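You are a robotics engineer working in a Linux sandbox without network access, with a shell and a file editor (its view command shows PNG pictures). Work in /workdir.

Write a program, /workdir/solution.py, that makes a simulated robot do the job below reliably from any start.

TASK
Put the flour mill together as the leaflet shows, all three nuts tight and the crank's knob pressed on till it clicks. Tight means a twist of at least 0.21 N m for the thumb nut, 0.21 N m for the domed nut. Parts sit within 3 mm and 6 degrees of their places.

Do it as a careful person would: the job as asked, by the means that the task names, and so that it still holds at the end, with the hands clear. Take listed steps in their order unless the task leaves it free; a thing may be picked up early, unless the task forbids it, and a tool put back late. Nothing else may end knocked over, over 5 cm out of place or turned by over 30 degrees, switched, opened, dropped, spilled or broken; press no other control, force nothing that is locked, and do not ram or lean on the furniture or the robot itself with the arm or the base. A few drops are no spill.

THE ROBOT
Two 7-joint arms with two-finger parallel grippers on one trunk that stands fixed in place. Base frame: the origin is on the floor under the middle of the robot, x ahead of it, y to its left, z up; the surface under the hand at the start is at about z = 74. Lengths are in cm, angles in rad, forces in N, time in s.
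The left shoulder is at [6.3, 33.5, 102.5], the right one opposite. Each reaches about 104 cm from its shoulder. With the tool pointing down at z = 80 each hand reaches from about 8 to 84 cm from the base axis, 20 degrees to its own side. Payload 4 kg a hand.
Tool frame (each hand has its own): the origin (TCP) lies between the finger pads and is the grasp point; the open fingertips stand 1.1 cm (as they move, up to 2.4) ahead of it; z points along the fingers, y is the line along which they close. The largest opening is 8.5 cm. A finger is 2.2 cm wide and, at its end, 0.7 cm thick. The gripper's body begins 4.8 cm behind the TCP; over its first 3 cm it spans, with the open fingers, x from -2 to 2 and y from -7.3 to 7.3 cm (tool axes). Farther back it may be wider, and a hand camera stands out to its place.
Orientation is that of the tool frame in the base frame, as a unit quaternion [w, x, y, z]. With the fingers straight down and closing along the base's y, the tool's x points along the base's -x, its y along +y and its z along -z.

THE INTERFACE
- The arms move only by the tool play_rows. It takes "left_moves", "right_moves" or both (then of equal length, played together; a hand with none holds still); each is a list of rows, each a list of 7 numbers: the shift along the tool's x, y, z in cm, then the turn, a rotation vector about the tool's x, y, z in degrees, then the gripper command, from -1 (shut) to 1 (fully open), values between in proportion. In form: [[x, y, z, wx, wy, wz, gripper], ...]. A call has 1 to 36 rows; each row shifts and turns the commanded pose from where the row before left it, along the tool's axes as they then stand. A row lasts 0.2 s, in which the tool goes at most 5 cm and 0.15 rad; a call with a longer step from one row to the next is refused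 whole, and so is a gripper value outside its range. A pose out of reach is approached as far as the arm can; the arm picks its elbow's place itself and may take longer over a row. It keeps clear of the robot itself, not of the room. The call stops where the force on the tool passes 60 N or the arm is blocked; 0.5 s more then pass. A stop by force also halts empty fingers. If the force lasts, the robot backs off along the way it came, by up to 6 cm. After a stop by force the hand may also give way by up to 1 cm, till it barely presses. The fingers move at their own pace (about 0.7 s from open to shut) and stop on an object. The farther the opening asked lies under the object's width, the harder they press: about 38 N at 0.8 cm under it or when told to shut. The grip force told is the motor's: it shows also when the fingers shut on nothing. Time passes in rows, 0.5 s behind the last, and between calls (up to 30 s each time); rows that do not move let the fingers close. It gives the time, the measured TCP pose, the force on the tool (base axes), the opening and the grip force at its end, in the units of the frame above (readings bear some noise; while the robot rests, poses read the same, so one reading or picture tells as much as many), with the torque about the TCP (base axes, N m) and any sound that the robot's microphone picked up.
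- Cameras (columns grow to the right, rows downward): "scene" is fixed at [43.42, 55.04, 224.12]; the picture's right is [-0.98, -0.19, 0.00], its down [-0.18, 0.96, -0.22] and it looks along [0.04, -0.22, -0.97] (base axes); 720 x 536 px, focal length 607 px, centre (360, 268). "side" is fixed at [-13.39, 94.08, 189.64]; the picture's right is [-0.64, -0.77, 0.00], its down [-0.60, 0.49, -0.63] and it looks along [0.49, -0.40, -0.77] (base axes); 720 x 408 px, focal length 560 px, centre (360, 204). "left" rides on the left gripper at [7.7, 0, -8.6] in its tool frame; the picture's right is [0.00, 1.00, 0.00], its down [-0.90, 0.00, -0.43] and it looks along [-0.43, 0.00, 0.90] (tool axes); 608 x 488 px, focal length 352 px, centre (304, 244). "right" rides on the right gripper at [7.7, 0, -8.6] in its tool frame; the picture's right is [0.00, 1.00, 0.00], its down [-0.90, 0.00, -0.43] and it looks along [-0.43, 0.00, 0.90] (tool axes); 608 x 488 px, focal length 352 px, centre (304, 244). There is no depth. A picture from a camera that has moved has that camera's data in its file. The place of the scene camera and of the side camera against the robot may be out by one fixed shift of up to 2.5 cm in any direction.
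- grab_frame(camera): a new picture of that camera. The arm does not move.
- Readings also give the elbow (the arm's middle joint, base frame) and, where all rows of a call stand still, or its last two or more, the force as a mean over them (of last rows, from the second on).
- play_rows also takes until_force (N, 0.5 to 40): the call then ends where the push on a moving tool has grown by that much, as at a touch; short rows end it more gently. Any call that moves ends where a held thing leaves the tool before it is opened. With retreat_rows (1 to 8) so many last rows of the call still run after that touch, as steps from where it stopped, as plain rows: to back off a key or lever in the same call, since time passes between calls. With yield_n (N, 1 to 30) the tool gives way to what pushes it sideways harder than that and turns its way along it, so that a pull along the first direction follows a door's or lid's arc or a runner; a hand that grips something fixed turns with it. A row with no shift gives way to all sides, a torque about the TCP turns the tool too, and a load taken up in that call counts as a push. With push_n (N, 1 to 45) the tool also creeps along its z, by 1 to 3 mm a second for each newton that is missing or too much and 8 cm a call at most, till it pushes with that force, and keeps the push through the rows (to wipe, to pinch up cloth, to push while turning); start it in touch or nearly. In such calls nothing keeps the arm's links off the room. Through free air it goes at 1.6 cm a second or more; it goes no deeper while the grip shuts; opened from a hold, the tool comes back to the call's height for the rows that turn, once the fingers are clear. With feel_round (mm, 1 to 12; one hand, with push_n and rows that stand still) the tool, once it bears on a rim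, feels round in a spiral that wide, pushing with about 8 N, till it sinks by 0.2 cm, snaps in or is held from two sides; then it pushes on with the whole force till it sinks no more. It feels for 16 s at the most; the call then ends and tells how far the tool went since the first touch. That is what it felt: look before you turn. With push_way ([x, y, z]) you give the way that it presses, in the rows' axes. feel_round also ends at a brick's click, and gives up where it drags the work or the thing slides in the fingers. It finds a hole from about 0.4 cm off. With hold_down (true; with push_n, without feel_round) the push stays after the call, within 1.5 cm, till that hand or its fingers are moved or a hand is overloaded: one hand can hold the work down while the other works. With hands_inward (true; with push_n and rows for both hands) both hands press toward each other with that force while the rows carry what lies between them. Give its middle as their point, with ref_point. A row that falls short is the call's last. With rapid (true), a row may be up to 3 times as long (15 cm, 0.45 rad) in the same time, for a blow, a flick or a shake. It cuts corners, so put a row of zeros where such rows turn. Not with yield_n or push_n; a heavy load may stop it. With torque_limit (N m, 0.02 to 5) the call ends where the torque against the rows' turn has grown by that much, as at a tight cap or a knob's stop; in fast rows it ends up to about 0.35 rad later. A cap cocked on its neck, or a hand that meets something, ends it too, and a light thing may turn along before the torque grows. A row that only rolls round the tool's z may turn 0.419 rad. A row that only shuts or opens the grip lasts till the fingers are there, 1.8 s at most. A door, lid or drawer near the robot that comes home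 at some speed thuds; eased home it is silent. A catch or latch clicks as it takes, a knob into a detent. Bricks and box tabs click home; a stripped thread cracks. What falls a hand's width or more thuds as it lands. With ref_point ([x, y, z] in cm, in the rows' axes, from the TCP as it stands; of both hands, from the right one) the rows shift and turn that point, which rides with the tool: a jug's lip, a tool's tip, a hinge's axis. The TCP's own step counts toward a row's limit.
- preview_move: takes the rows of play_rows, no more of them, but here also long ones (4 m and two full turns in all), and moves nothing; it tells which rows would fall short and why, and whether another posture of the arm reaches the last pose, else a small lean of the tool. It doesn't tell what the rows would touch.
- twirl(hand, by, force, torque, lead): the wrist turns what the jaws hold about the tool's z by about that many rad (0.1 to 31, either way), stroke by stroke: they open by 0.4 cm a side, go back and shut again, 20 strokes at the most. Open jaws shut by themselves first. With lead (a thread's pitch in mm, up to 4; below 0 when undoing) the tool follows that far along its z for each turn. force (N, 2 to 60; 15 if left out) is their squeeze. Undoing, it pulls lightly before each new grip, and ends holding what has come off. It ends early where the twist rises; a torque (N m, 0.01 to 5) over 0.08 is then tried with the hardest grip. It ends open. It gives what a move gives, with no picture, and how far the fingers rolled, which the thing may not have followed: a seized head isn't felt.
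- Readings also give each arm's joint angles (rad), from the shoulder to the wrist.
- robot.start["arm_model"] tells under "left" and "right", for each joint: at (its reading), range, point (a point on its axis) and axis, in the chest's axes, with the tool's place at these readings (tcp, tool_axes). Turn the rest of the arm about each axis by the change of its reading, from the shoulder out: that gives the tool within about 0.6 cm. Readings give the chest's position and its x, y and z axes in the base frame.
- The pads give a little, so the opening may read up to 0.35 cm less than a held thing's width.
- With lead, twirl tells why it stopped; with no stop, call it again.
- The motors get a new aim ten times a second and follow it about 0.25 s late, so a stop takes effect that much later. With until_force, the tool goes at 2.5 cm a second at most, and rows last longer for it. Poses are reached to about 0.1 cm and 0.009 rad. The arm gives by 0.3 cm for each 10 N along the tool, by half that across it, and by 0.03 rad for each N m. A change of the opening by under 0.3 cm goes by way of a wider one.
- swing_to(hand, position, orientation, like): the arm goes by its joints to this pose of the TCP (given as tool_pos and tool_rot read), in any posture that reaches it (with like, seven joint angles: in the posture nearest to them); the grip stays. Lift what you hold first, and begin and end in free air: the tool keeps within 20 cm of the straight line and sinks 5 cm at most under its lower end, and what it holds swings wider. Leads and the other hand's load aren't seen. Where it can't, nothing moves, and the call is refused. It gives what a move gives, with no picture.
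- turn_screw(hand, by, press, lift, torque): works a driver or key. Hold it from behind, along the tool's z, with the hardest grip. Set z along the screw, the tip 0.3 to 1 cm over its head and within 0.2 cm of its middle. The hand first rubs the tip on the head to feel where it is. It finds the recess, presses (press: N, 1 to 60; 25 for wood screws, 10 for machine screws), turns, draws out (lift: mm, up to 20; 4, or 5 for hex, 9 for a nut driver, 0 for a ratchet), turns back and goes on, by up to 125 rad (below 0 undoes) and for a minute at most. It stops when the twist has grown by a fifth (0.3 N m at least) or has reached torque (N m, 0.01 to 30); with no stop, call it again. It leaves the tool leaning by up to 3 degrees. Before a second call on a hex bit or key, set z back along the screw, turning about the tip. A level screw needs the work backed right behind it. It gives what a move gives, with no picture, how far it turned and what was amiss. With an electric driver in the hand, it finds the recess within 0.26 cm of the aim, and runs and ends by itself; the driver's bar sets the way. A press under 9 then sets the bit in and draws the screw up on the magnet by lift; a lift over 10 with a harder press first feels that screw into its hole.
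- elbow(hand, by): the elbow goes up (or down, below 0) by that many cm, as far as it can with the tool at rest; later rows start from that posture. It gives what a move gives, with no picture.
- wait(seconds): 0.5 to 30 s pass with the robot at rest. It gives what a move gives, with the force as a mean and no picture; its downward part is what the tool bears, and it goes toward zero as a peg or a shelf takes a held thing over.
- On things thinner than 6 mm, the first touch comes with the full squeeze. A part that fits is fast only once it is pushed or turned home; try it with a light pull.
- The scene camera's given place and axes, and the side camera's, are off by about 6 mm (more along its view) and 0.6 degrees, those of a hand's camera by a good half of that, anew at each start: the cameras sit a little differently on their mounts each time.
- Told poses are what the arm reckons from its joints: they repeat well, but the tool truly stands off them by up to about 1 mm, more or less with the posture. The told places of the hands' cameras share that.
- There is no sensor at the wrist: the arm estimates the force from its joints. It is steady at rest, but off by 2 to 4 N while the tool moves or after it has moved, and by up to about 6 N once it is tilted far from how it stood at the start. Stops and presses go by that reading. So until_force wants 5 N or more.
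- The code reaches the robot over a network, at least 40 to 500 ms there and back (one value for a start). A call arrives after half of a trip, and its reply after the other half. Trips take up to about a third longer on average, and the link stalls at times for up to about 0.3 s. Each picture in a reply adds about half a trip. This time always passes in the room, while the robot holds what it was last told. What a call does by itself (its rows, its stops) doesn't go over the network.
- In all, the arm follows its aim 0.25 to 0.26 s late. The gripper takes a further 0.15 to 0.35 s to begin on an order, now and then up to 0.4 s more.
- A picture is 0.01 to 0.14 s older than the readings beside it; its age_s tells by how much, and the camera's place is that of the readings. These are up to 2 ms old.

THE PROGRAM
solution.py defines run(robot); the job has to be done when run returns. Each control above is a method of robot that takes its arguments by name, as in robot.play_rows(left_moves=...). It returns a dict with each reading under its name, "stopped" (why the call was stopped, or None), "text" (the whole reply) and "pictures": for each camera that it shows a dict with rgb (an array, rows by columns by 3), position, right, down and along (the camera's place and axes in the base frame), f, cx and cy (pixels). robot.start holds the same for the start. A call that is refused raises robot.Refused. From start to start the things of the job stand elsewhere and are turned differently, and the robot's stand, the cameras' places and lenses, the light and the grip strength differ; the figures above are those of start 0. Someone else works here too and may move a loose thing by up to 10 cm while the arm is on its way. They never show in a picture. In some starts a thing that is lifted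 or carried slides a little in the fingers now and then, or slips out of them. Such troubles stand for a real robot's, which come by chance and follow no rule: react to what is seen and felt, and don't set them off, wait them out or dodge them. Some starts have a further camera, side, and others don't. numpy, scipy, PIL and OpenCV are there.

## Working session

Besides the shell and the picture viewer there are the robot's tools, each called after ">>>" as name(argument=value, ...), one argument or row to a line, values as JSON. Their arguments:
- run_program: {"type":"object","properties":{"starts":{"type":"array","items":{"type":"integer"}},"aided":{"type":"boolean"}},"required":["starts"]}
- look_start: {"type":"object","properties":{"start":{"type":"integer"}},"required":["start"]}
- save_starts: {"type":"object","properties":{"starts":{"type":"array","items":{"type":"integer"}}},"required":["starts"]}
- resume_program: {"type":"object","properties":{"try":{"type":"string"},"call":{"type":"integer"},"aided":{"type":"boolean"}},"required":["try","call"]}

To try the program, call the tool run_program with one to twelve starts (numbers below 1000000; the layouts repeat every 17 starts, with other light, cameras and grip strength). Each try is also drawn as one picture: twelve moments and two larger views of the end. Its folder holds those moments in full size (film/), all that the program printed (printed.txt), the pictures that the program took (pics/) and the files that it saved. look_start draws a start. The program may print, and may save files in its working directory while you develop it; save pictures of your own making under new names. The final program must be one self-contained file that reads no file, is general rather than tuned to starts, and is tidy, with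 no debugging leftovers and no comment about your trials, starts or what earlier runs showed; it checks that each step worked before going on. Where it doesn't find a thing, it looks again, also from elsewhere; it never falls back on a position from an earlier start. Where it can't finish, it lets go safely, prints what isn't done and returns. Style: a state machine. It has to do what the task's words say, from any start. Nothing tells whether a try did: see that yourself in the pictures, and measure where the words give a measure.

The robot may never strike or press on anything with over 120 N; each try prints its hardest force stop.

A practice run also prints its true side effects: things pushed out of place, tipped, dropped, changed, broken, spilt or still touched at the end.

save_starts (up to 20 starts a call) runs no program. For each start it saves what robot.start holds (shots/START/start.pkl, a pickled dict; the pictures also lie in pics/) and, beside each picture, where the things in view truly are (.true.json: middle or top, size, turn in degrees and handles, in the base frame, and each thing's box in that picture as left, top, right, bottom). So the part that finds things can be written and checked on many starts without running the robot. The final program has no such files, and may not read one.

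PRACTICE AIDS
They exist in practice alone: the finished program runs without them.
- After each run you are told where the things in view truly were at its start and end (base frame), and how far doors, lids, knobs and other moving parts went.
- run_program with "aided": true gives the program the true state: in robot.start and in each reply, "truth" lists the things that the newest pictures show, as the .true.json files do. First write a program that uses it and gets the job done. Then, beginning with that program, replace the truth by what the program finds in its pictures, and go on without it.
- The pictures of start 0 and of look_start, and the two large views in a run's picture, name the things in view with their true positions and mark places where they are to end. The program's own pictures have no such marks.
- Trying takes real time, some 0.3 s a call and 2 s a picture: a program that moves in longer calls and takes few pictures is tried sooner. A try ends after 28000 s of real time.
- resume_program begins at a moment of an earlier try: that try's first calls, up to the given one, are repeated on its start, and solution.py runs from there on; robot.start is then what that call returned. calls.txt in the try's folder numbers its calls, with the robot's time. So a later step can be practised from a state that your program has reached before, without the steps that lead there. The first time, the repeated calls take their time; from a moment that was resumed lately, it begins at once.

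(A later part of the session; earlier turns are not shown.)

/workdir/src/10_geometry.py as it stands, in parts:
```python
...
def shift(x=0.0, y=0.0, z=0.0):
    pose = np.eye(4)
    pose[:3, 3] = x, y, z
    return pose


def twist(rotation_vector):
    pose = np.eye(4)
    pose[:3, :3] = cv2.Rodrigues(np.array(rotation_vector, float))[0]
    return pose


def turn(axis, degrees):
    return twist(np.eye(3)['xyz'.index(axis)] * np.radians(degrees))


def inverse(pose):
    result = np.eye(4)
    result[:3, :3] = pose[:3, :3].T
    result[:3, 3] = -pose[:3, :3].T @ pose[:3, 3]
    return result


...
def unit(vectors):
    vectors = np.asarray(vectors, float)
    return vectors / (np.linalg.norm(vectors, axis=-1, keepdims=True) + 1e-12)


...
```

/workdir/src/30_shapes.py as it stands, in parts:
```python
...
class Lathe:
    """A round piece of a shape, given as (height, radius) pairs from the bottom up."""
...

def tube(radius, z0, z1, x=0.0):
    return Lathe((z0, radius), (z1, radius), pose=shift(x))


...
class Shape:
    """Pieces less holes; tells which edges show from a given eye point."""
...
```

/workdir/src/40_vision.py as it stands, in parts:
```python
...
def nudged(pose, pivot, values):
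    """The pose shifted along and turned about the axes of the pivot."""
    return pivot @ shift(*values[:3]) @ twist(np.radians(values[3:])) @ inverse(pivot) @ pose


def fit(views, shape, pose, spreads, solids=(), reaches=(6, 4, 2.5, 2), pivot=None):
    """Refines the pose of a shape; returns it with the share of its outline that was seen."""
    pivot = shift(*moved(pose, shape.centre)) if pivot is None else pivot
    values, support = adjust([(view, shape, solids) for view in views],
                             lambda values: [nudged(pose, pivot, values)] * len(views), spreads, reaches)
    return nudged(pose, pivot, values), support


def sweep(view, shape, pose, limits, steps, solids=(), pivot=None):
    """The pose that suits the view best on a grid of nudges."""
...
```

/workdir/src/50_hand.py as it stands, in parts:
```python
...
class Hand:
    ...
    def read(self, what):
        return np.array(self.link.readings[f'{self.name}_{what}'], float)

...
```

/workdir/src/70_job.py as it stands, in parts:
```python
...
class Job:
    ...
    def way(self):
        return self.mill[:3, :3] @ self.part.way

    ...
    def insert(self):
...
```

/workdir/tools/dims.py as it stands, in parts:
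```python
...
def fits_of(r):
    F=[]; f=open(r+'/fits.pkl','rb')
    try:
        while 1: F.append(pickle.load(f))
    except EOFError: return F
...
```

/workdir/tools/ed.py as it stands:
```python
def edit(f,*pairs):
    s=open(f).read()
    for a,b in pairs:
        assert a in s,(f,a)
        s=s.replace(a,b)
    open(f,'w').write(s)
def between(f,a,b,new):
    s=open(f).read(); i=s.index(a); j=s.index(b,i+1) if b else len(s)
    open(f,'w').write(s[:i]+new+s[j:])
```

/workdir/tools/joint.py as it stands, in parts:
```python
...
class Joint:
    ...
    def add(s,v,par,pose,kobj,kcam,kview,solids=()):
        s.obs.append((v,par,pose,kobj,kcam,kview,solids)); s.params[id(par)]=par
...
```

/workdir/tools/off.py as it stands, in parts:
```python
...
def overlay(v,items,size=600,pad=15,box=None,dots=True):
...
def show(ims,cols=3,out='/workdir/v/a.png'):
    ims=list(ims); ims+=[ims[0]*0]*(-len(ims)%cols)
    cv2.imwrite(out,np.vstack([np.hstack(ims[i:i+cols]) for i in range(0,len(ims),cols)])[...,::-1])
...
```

View /workdir/v/a.png

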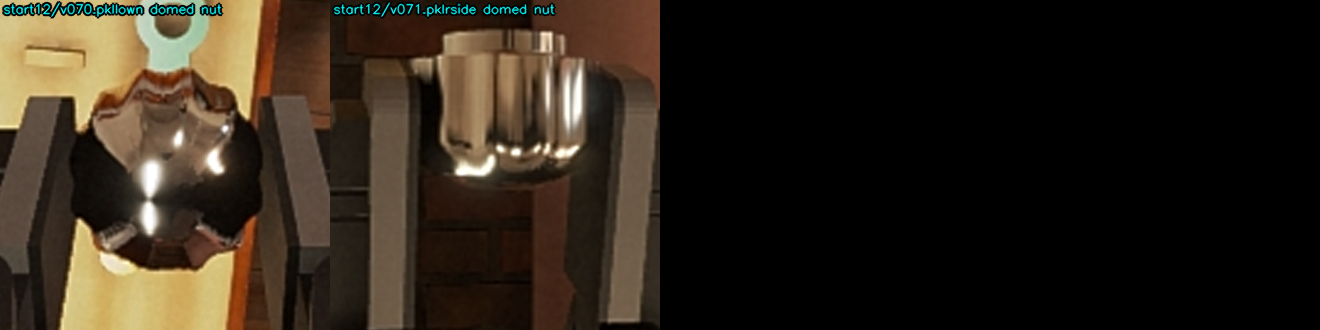

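```bash
cd /workdir && export OMP_NUM_THREADS=1 OPENBLAS_NUM_THREADS=1 && cat > /tmp/e.py <<'EOF'
exec(open('tools/ed.py').read())
edit('src/30_shapes.py',("def tube(",'''class Fluted(Lathe):
    """A round piece whose radius ripples `count` times, by the share `ripple` either way."""

    def __init__(self, count, ripple, *profile):
        super().__init__(*profile)
        self.count, self.ripple = count, ripple

    def swell(self, points):
        wave = np.cos(self.count * np.arctan2(points[..., 1], points[..., 0]))
        return 1 + self.ripple * wave[..., None] * [1, 1, 0]

    def depth(self, points):
        return super().depth(points / self.swell(points))

    def edges(self, step):
        for points, tangents in super().edges(step):
            here, ahead = (each * self.swell(each) for each in (points, points + 0.01 * tangents))
            yield here, unit(ahead - here)


def tube('''))
edit('src/40_vision.py',("""    return pivot @ shift(*values[:3]) @ twist(np.radians(values[3:])) @ inverse(pivot) @ pose
""","""    axes, origin = pivot[:3, :3], pivot[:3, 3]
    return shift(*origin + axes @ values[:3]) @ twist(axes @ np.radians(values[3:])) @ shift(*-origin) @ pose
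"""))
EOF
python /tmp/e.py; cat > /tmp/d.py <<'EOF'
import sys; sys.path.insert(0,'tools')
from dims import *
O=[]
for r in sorted(glob.glob('runs/01[01]_*')):
    seen=set()
    for n,state,who,sh,p0,p,s in fits_of(r):
        if sh=='DOMED_NUT' and (n,who) not in seen and who!='check' and state not in('carry','set_down') and not r.endswith('11_start4'): seen.add((n,who)); O.append((lv(f'{r}/v{n:03d}.pkl'),p0))
def model(N,rip,r=1.38,c=1.75): return Shape([tube(.93,0,.4),Fluted(N,rip,(.4,r),(c,r)),Lathe((c-.1,r*(1-rip)),(2.2,.8),(2.4,.01))],[tube(.33,0,1.4)],.13)
def best(v,S,p,N):
    return max((fit([v],S,sweep(v,S,p@turn('z',y),(.5,.5,0,0,0,0),(.05,1)),(.1,.1,.08,1,1,4),(),(3,2,2)) for y in np.arange(4)*90/N),key=lambda e:e[1])
for N,rip in ((8,.06),(9,.06),(10,.04),(10,.06),(10,.08),(11,.06),(12,.04),(12,.06)):
    S=model(N,rip); R=[best(v,S,p,N) for v,p in O]; print(N,rip,np.mean([x[1] for x in R]).round(3),np.round([x[1] for x in R],2))
S=model(10,.06); show([overlay(v,[(S,best(v,S,p,10)[0],())],300) for v,p in O],5)
EOF
python /tmp/d.py
```

```text
8 0.06 0.383 [0.44 0.35 0.47 0.31 0.41 0.33 0.43 0.33 0.45 0.35 0.41 0.32]
9 0.06 0.385 [0.44 0.36 0.42 0.3  0.41 0.31 0.46 0.36 0.48 0.33 0.42 0.33]
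10 0.04 0.395 [0.43 0.37 0.42 0.36 0.44 0.34 0.43 0.37 0.47 0.38 0.43 0.3 ]
10 0.06 0.372 [0.41 0.35 0.38 0.32 0.44 0.31 0.41 0.35 0.44 0.33 0.42 0.32]
10 0.08 0.337 [0.35 0.31 0.36 0.28 0.39 0.25 0.39 0.34 0.39 0.31 0.38 0.31]
11 0.06 0.391 [0.4  0.37 0.48 0.34 0.39 0.34 0.42 0.39 0.5  0.36 0.38 0.31]
12 0.04 0.483 [0.51 0.55 0.57 0.32 0.48 0.4  0.45 0.5  0.58 0.42 0.49 0.52]
12 0.06 0.452 [0.42 0.51 0.53 0.29 0.46 0.39 0.44 0.46 0.58 0.43 0.48 0.43]
```

View /workdir/v/a.png

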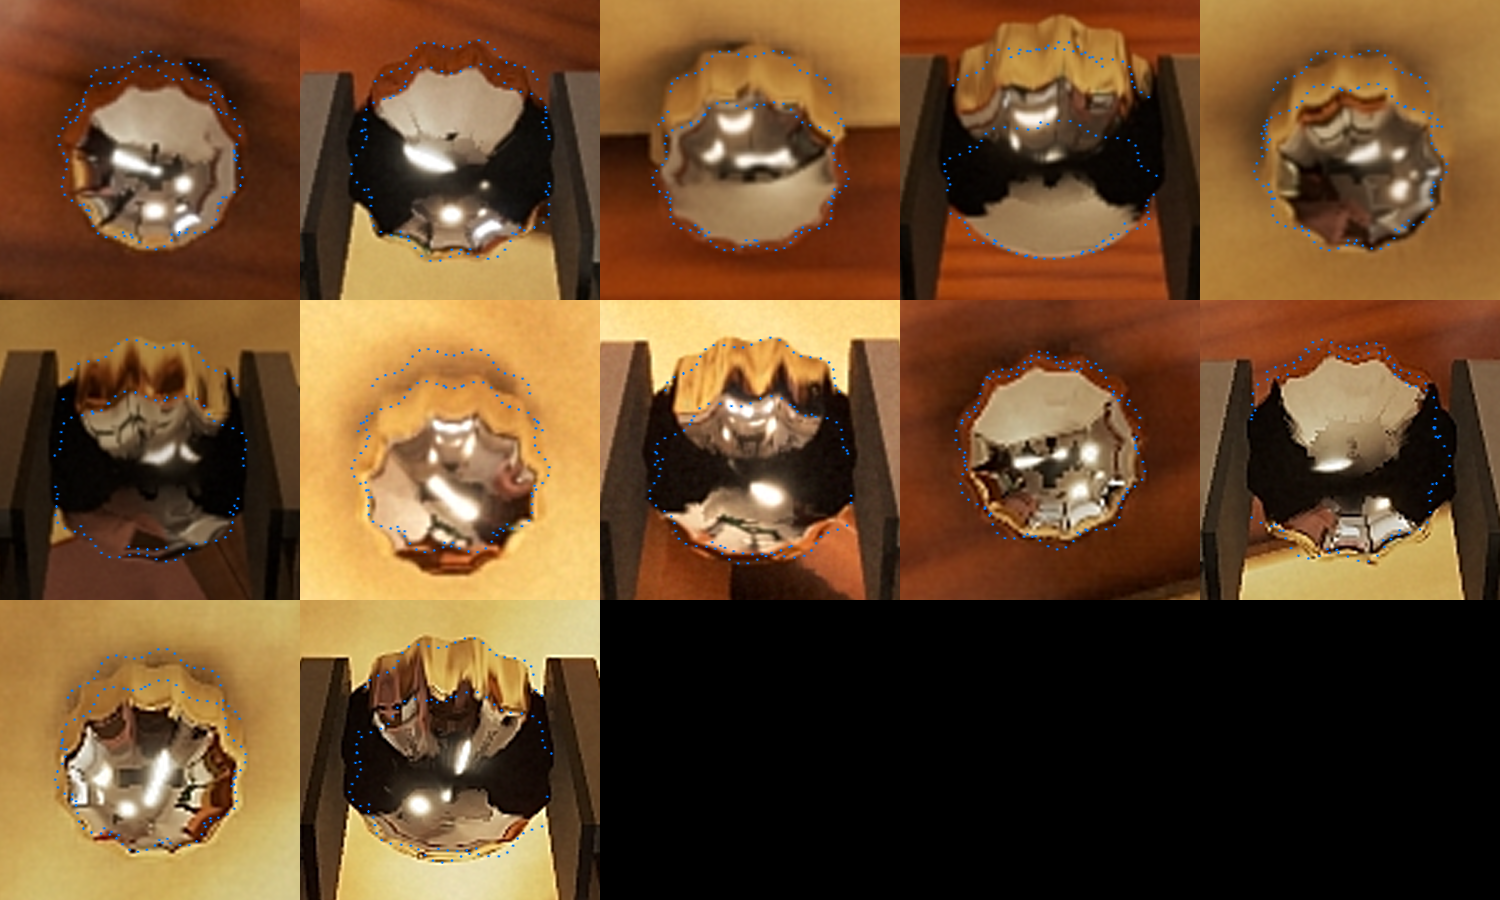

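```bash
cd /workdir && wc -l src/*.py && cat src/00_head.py src/10_geometry.py src/20_chain.py
```

```text
   18 src/00_head.py
  147 src/10_geometry.py
   83 src/20_chain.py
  139 src/30_shapes.py
  217 src/35_kit.py
  182 src/40_vision.py
  187 src/45_finder.py
  278 src/50_hand.py
  111 src/60_planner.py
  565 src/70_job.py
 1927 total
"""Assembles the flour mill in the order of its leaflet.

Lengths are in cm, forces in N, and angles in degrees except for joints and rotation vectors.
Poses are 4 x 4 matrices in the robot's base frame.
"""
import copy
import itertools
from collections import namedtuple
from enum import Enum, auto
from functools import cached_property

import cv2
import numpy as np
from scipy.spatial.transform import Rotation


class Setback(Exception):
    """A step did not go as planned."""


# ---------------------------------------------------------------- poses and solids

def shift(x=0.0, y=0.0, z=0.0):
    pose = np.eye(4)
    pose[:3, 3] = x, y, z
    return pose


def twist(rotation_vector):
    pose = np.eye(4)
    pose[:3, :3] = cv2.Rodrigues(np.array(rotation_vector, float))[0]
    return pose


def turn(axis, degrees):
    return twist(np.eye(3)['xyz'.index(axis)] * np.radians(degrees))


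def inverse(pose):
    result = np.eye(4)
    result[:3, :3] = pose[:3, :3].T
    result[:3, 3] = -pose[:3, :3].T @ pose[:3, 3]
    return result


def moved(pose, points):
    """The points carried by a pose, or by each of a stack of poses."""
    return np.asarray(points) @ np.swapaxes(pose[..., :3, :3], -1, -2) + (
        pose[:3, 3] if pose.ndim == 2 else pose[..., None, :3, 3])


def placed(pose, position):
    """The pose with its origin put at a position."""
    result = pose.copy()
    result[:3, 3] = position
    return result


def unit(vectors):
    vectors = np.asarray(vectors, float)
    return vectors / (np.linalg.norm(vectors, axis=-1, keepdims=True) + 1e-12)


def rotation_between(first, second):
    """The rotation vector from one pose to another, in the axes of the first."""
    return Rotation.from_matrix(first[:3, :3].T @ second[:3, :3]).as_rotvec()


def distance(first, second):
    return float(np.linalg.norm(first[:3, 3] - second[:3, 3]))


def angle(first, second):
    """Degrees between two directions."""
    return float(np.degrees(np.arccos(np.clip(unit(first) @ unit(second), -1, 1))))


def heading(pose):
    """Degrees by which a nearly upright pose is turned about the vertical."""
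    return float(np.degrees(np.arctan2(pose[1, 0] - pose[0, 1], pose[0, 0] + pose[1, 1])))


def wrapped(degrees, period=360.0):
    return (degrees + period / 2) % period - period / 2


def thinned(values, count):
    return values[np.linspace(0, len(values), min(count, len(values)), False).astype(int)]


def line(first, second):
    """Points every 1.5 cm or less from one point to another."""
    return np.linspace(first, second, 2 + int(np.linalg.norm(second - first) / 1.5))


def blend(first, second, share):
    position = first[:3, 3] + share * (second[:3, 3] - first[:3, 3])
    return placed(first @ twist(share * rotation_between(first, second)), position)


UP = np.array([0.0, 0.0, 1.0])


def aim(yaw, lean):
    """A tool pointing down and leant toward the heading yaw, its camera on top."""
    return turn('z', yaw) @ turn('x', 180) @ turn('y', lean)


class Solid:
    """A box, or a cylinder along z, given by its pose and half sizes."""

    def __init__(self, pose, half, is_round=False):
        self.pose, self.half, self.is_round = pose, np.array(half, float), is_round
        self.bulk = float(np.linalg.norm(half))

    def at(self, pose):
        return Solid(pose @ self.pose, self.half, self.is_round)

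    def gap(self, points):
        """Signed distances from points to the surface."""
        x, y, z = np.moveaxis((points - self.pose[:3, 3]) @ self.pose[:3, :3], -1, 0)
        over = [np.abs(z) - self.half[2]]
        if self.is_round:
            over.append(np.hypot(x, y) - self.half[0])
        else:
            over += [np.abs(x) - self.half[0], np.abs(y) - self.half[1]]
        over = np.array(over)
        return np.sqrt((np.maximum(over, 0) ** 2).sum(0)) + np.minimum(over.max(0), 0)

    def hides(self, points, eye):
        """Which of the points lie behind this solid as seen from the eye."""
        start = (points - self.pose[:3, 3]) @ self.pose[:3, :3]
        ray = (eye - points) @ self.pose[:3, :3] + 1e-9
        half = self.half
        one, other = (-half - start) / ray, (half - start) / ray
        enter, leave = np.minimum(one, other), np.maximum(one, other)
        if self.is_round:
            square = (ray[:, :2] ** 2).sum(1)
            middle = -(start[:, :2] * ray[:, :2]).sum(1) / square
            spread = middle ** 2 - ((start[:, :2] ** 2).sum(1) - half[0] ** 2) / square
            spread = np.sign(spread) * np.sqrt(np.abs(spread))
            enter[:, :2], leave[:, :2] = (middle - spread)[:, None], (middle + spread)[:, None]
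        return np.maximum(enter.max(1), 0) < np.minimum(leave.min(1), 1)


def box(x0, x1, y0, y1, z0, z1):
    low, high = np.array([x0, y0, z0], float), np.array([x1, y1, z1], float)
    return Solid(shift(*(low + high) / 2), np.abs(high - low) / 2)


def post(radius, z0, z1, x=0.0, y=0.0):
    return Solid(shift(x, y, (z0 + z1) / 2), [radius, radius, (z1 - z0) / 2], True)


def clearance(solids, points, radii=0.0, enough=6.0):
    """The least gap, at most `enough`, between the solids and each set of balls."""
    flat = points.reshape(-1, 3)
    reach = enough + np.max(radii)
    low, high = flat.min(0, initial=1e9) - reach, flat.max(0, initial=-1e9) + reach
    least = np.full(points.shape[:-2], float(enough))
    for solid in solids:
        extent, centre = np.abs(solid.pose[:3, :3]) @ solid.half, solid.pose[:3, 3]
        if np.all(centre + extent > low) and np.all(centre - extent < high):
            least = np.minimum(least, (solid.gap(points) - radii).min(-1))
    return least


# ---------------------------------------------------------------- arm kinematics

class Chain:
    """The joints of one arm: where its links are, and which postures reach a pose."""

    SWIVELS = np.radians(np.arange(-70, 71, 10))

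    def __init__(self, model, chest):
        self.low, self.high = np.array(model['range']).T
        self.axes, self.points = unit(model['axis']), np.array(model['point']) + chest
        self.rest = shift(*(np.array(model['tcp']) + chest))
        self.rest[:3, :3] = Rotation.from_matrix(np.array(model['tool_axes']).T).as_matrix()
        axes, points, tool = self.links(-np.array([model['at']]))
        self.axes, self.points, self.rest = axes[0], points[0], tool[0]
        self.signs = np.sign(self.axes.sum(1))
        self.shoulder = np.r_[self.points[0, :2], self.points[1, 2]]
        self.lengths = np.diff(np.r_[self.points[1::2, 2], self.rest[2, 3]])

    def links(self, postures):
        """Joint axes, joint points and tool poses for a stack of postures."""
        frame = np.tile(np.eye(4), (len(postures), 1, 1))
        step, axes, points = frame.copy(), [], []
        for axis, point, angles in zip(self.axes, self.points, postures.T):
            axes.append(frame[:, :3, :3] @ axis)
            points.append(frame[:, :3, :3] @ point + frame[:, :3, 3])
            step[:, :3, :3] = Rotation.from_rotvec(np.outer(angles, axis)).as_matrix()
            step[:, :3, 3] = point - step[:, :3, :3] @ point
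            frame = frame @ step
        return np.stack(axes, 1), np.stack(points, 1), frame @ self.rest

    def postures(self, poses):
        """Rough postures, [pose, choice, joint], over elbow swivels and both wrist flips."""
        upper, fore, hand = self.lengths
        line = poses[:, :3, 3] - hand * poses[:, :3, 2] - self.shoulder
        span = np.linalg.norm(line, axis=1)
        bend = np.arccos(np.clip((span ** 2 - upper ** 2 - fore ** 2) / (2 * upper * fore), -1, 1))
        rise = np.arctan2(fore * np.sin(bend), upper + fore * np.cos(bend))
        along, count = unit(line), len(self.SWIVELS)
        side = unit(np.cross(UP, along))
        hinge = (np.cos(self.SWIVELS)[:, None] * side[:, None]
                 + np.sin(self.SWIVELS)[:, None] * np.cross(along, side)[:, None]).reshape(-1, 3)
        along, bend, rise = (np.repeat(value, count, 0) for value in (along, bend, rise))
        plane = np.stack([np.cross(hinge, along), hinge, along], -1)
        upper_arm = plane @ Rotation.from_rotvec(np.outer(-rise, [0, 1, 0])).as_matrix()
        forearm = plane @ Rotation.from_rotvec(np.outer(bend - rise, [0, 1, 0])).as_matrix()
        wrist = np.swapaxes(forearm, 1, 2) @ np.repeat(poses[:, :3, :3], count, 0) @ self.rest[:3, :3].T

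        def roll_pitch_roll(matrix, flip):
            return [np.arctan2(flip * matrix[:, 1, 2], flip * matrix[:, 0, 2]),
                    flip * np.arccos(np.clip(matrix[:, 2, 2], -1, 1)),
                    np.arctan2(flip * matrix[:, 2, 1], -flip * matrix[:, 2, 0])]

        flips = [np.stack(roll_pitch_roll(upper_arm, 1) + [bend] + roll_pitch_roll(wrist, flip), -1)
                 for flip in (1, -1)]
        return np.concatenate([each.reshape(len(poses), count, 7) for each in flips], 1) * self.signs

    def polished(self, posture, pose):
        """The exact posture next to a rough one."""
        for _ in range(6):
            axes, points, tool = (value[0] for value in self.links(posture[None]))
            jacobian = np.c_[np.cross(axes, tool[:3, 3] - points), 30 * axes].T
            error = np.r_[pose[:3, 3] - tool[:3, 3], 30 * tool[:3, :3] @ rotation_between(tool, pose)]
            posture = posture + jacobian.T @ np.linalg.solve(jacobian @ jacobian.T + 0.1 * np.eye(6), error)
        return posture

    def strain(self, postures, least=0.14):
        """How awkward postures are; infinite near a joint's end or a stretched elbow."""
        room = np.minimum(postures - self.low, self.high - postures)
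        room[..., 3] = np.minimum(room[..., 3] + 0.07, postures[..., 3] - 0.3)
        cost = (np.maximum(0.55 - room, 0) ** 2).sum(-1) * 12
        cost += 0.6 * postures[..., 2] ** 2 + 4 * np.maximum(0.4 - np.abs(postures[..., 5]), 0)
        cost += 3 * np.maximum(0.3 - postures[..., 1], 0)
        return np.where(room.min(-1) > least, cost, np.inf)

    def balls(self, postures):
        """Centres of balls of radius ARM_RADIUS along the links, and the tool poses."""
        _, points, tool = self.links(postures)
        shares = np.linspace(0.2, 1, 5)[:, None]
        centres = [points[:, None, a] + shares * (points[:, None, b] - points[:, None, a])
                   for a, b in ((1, 3), (3, 5), (5, 6))]
        return np.concatenate(centres, 1), tool
```

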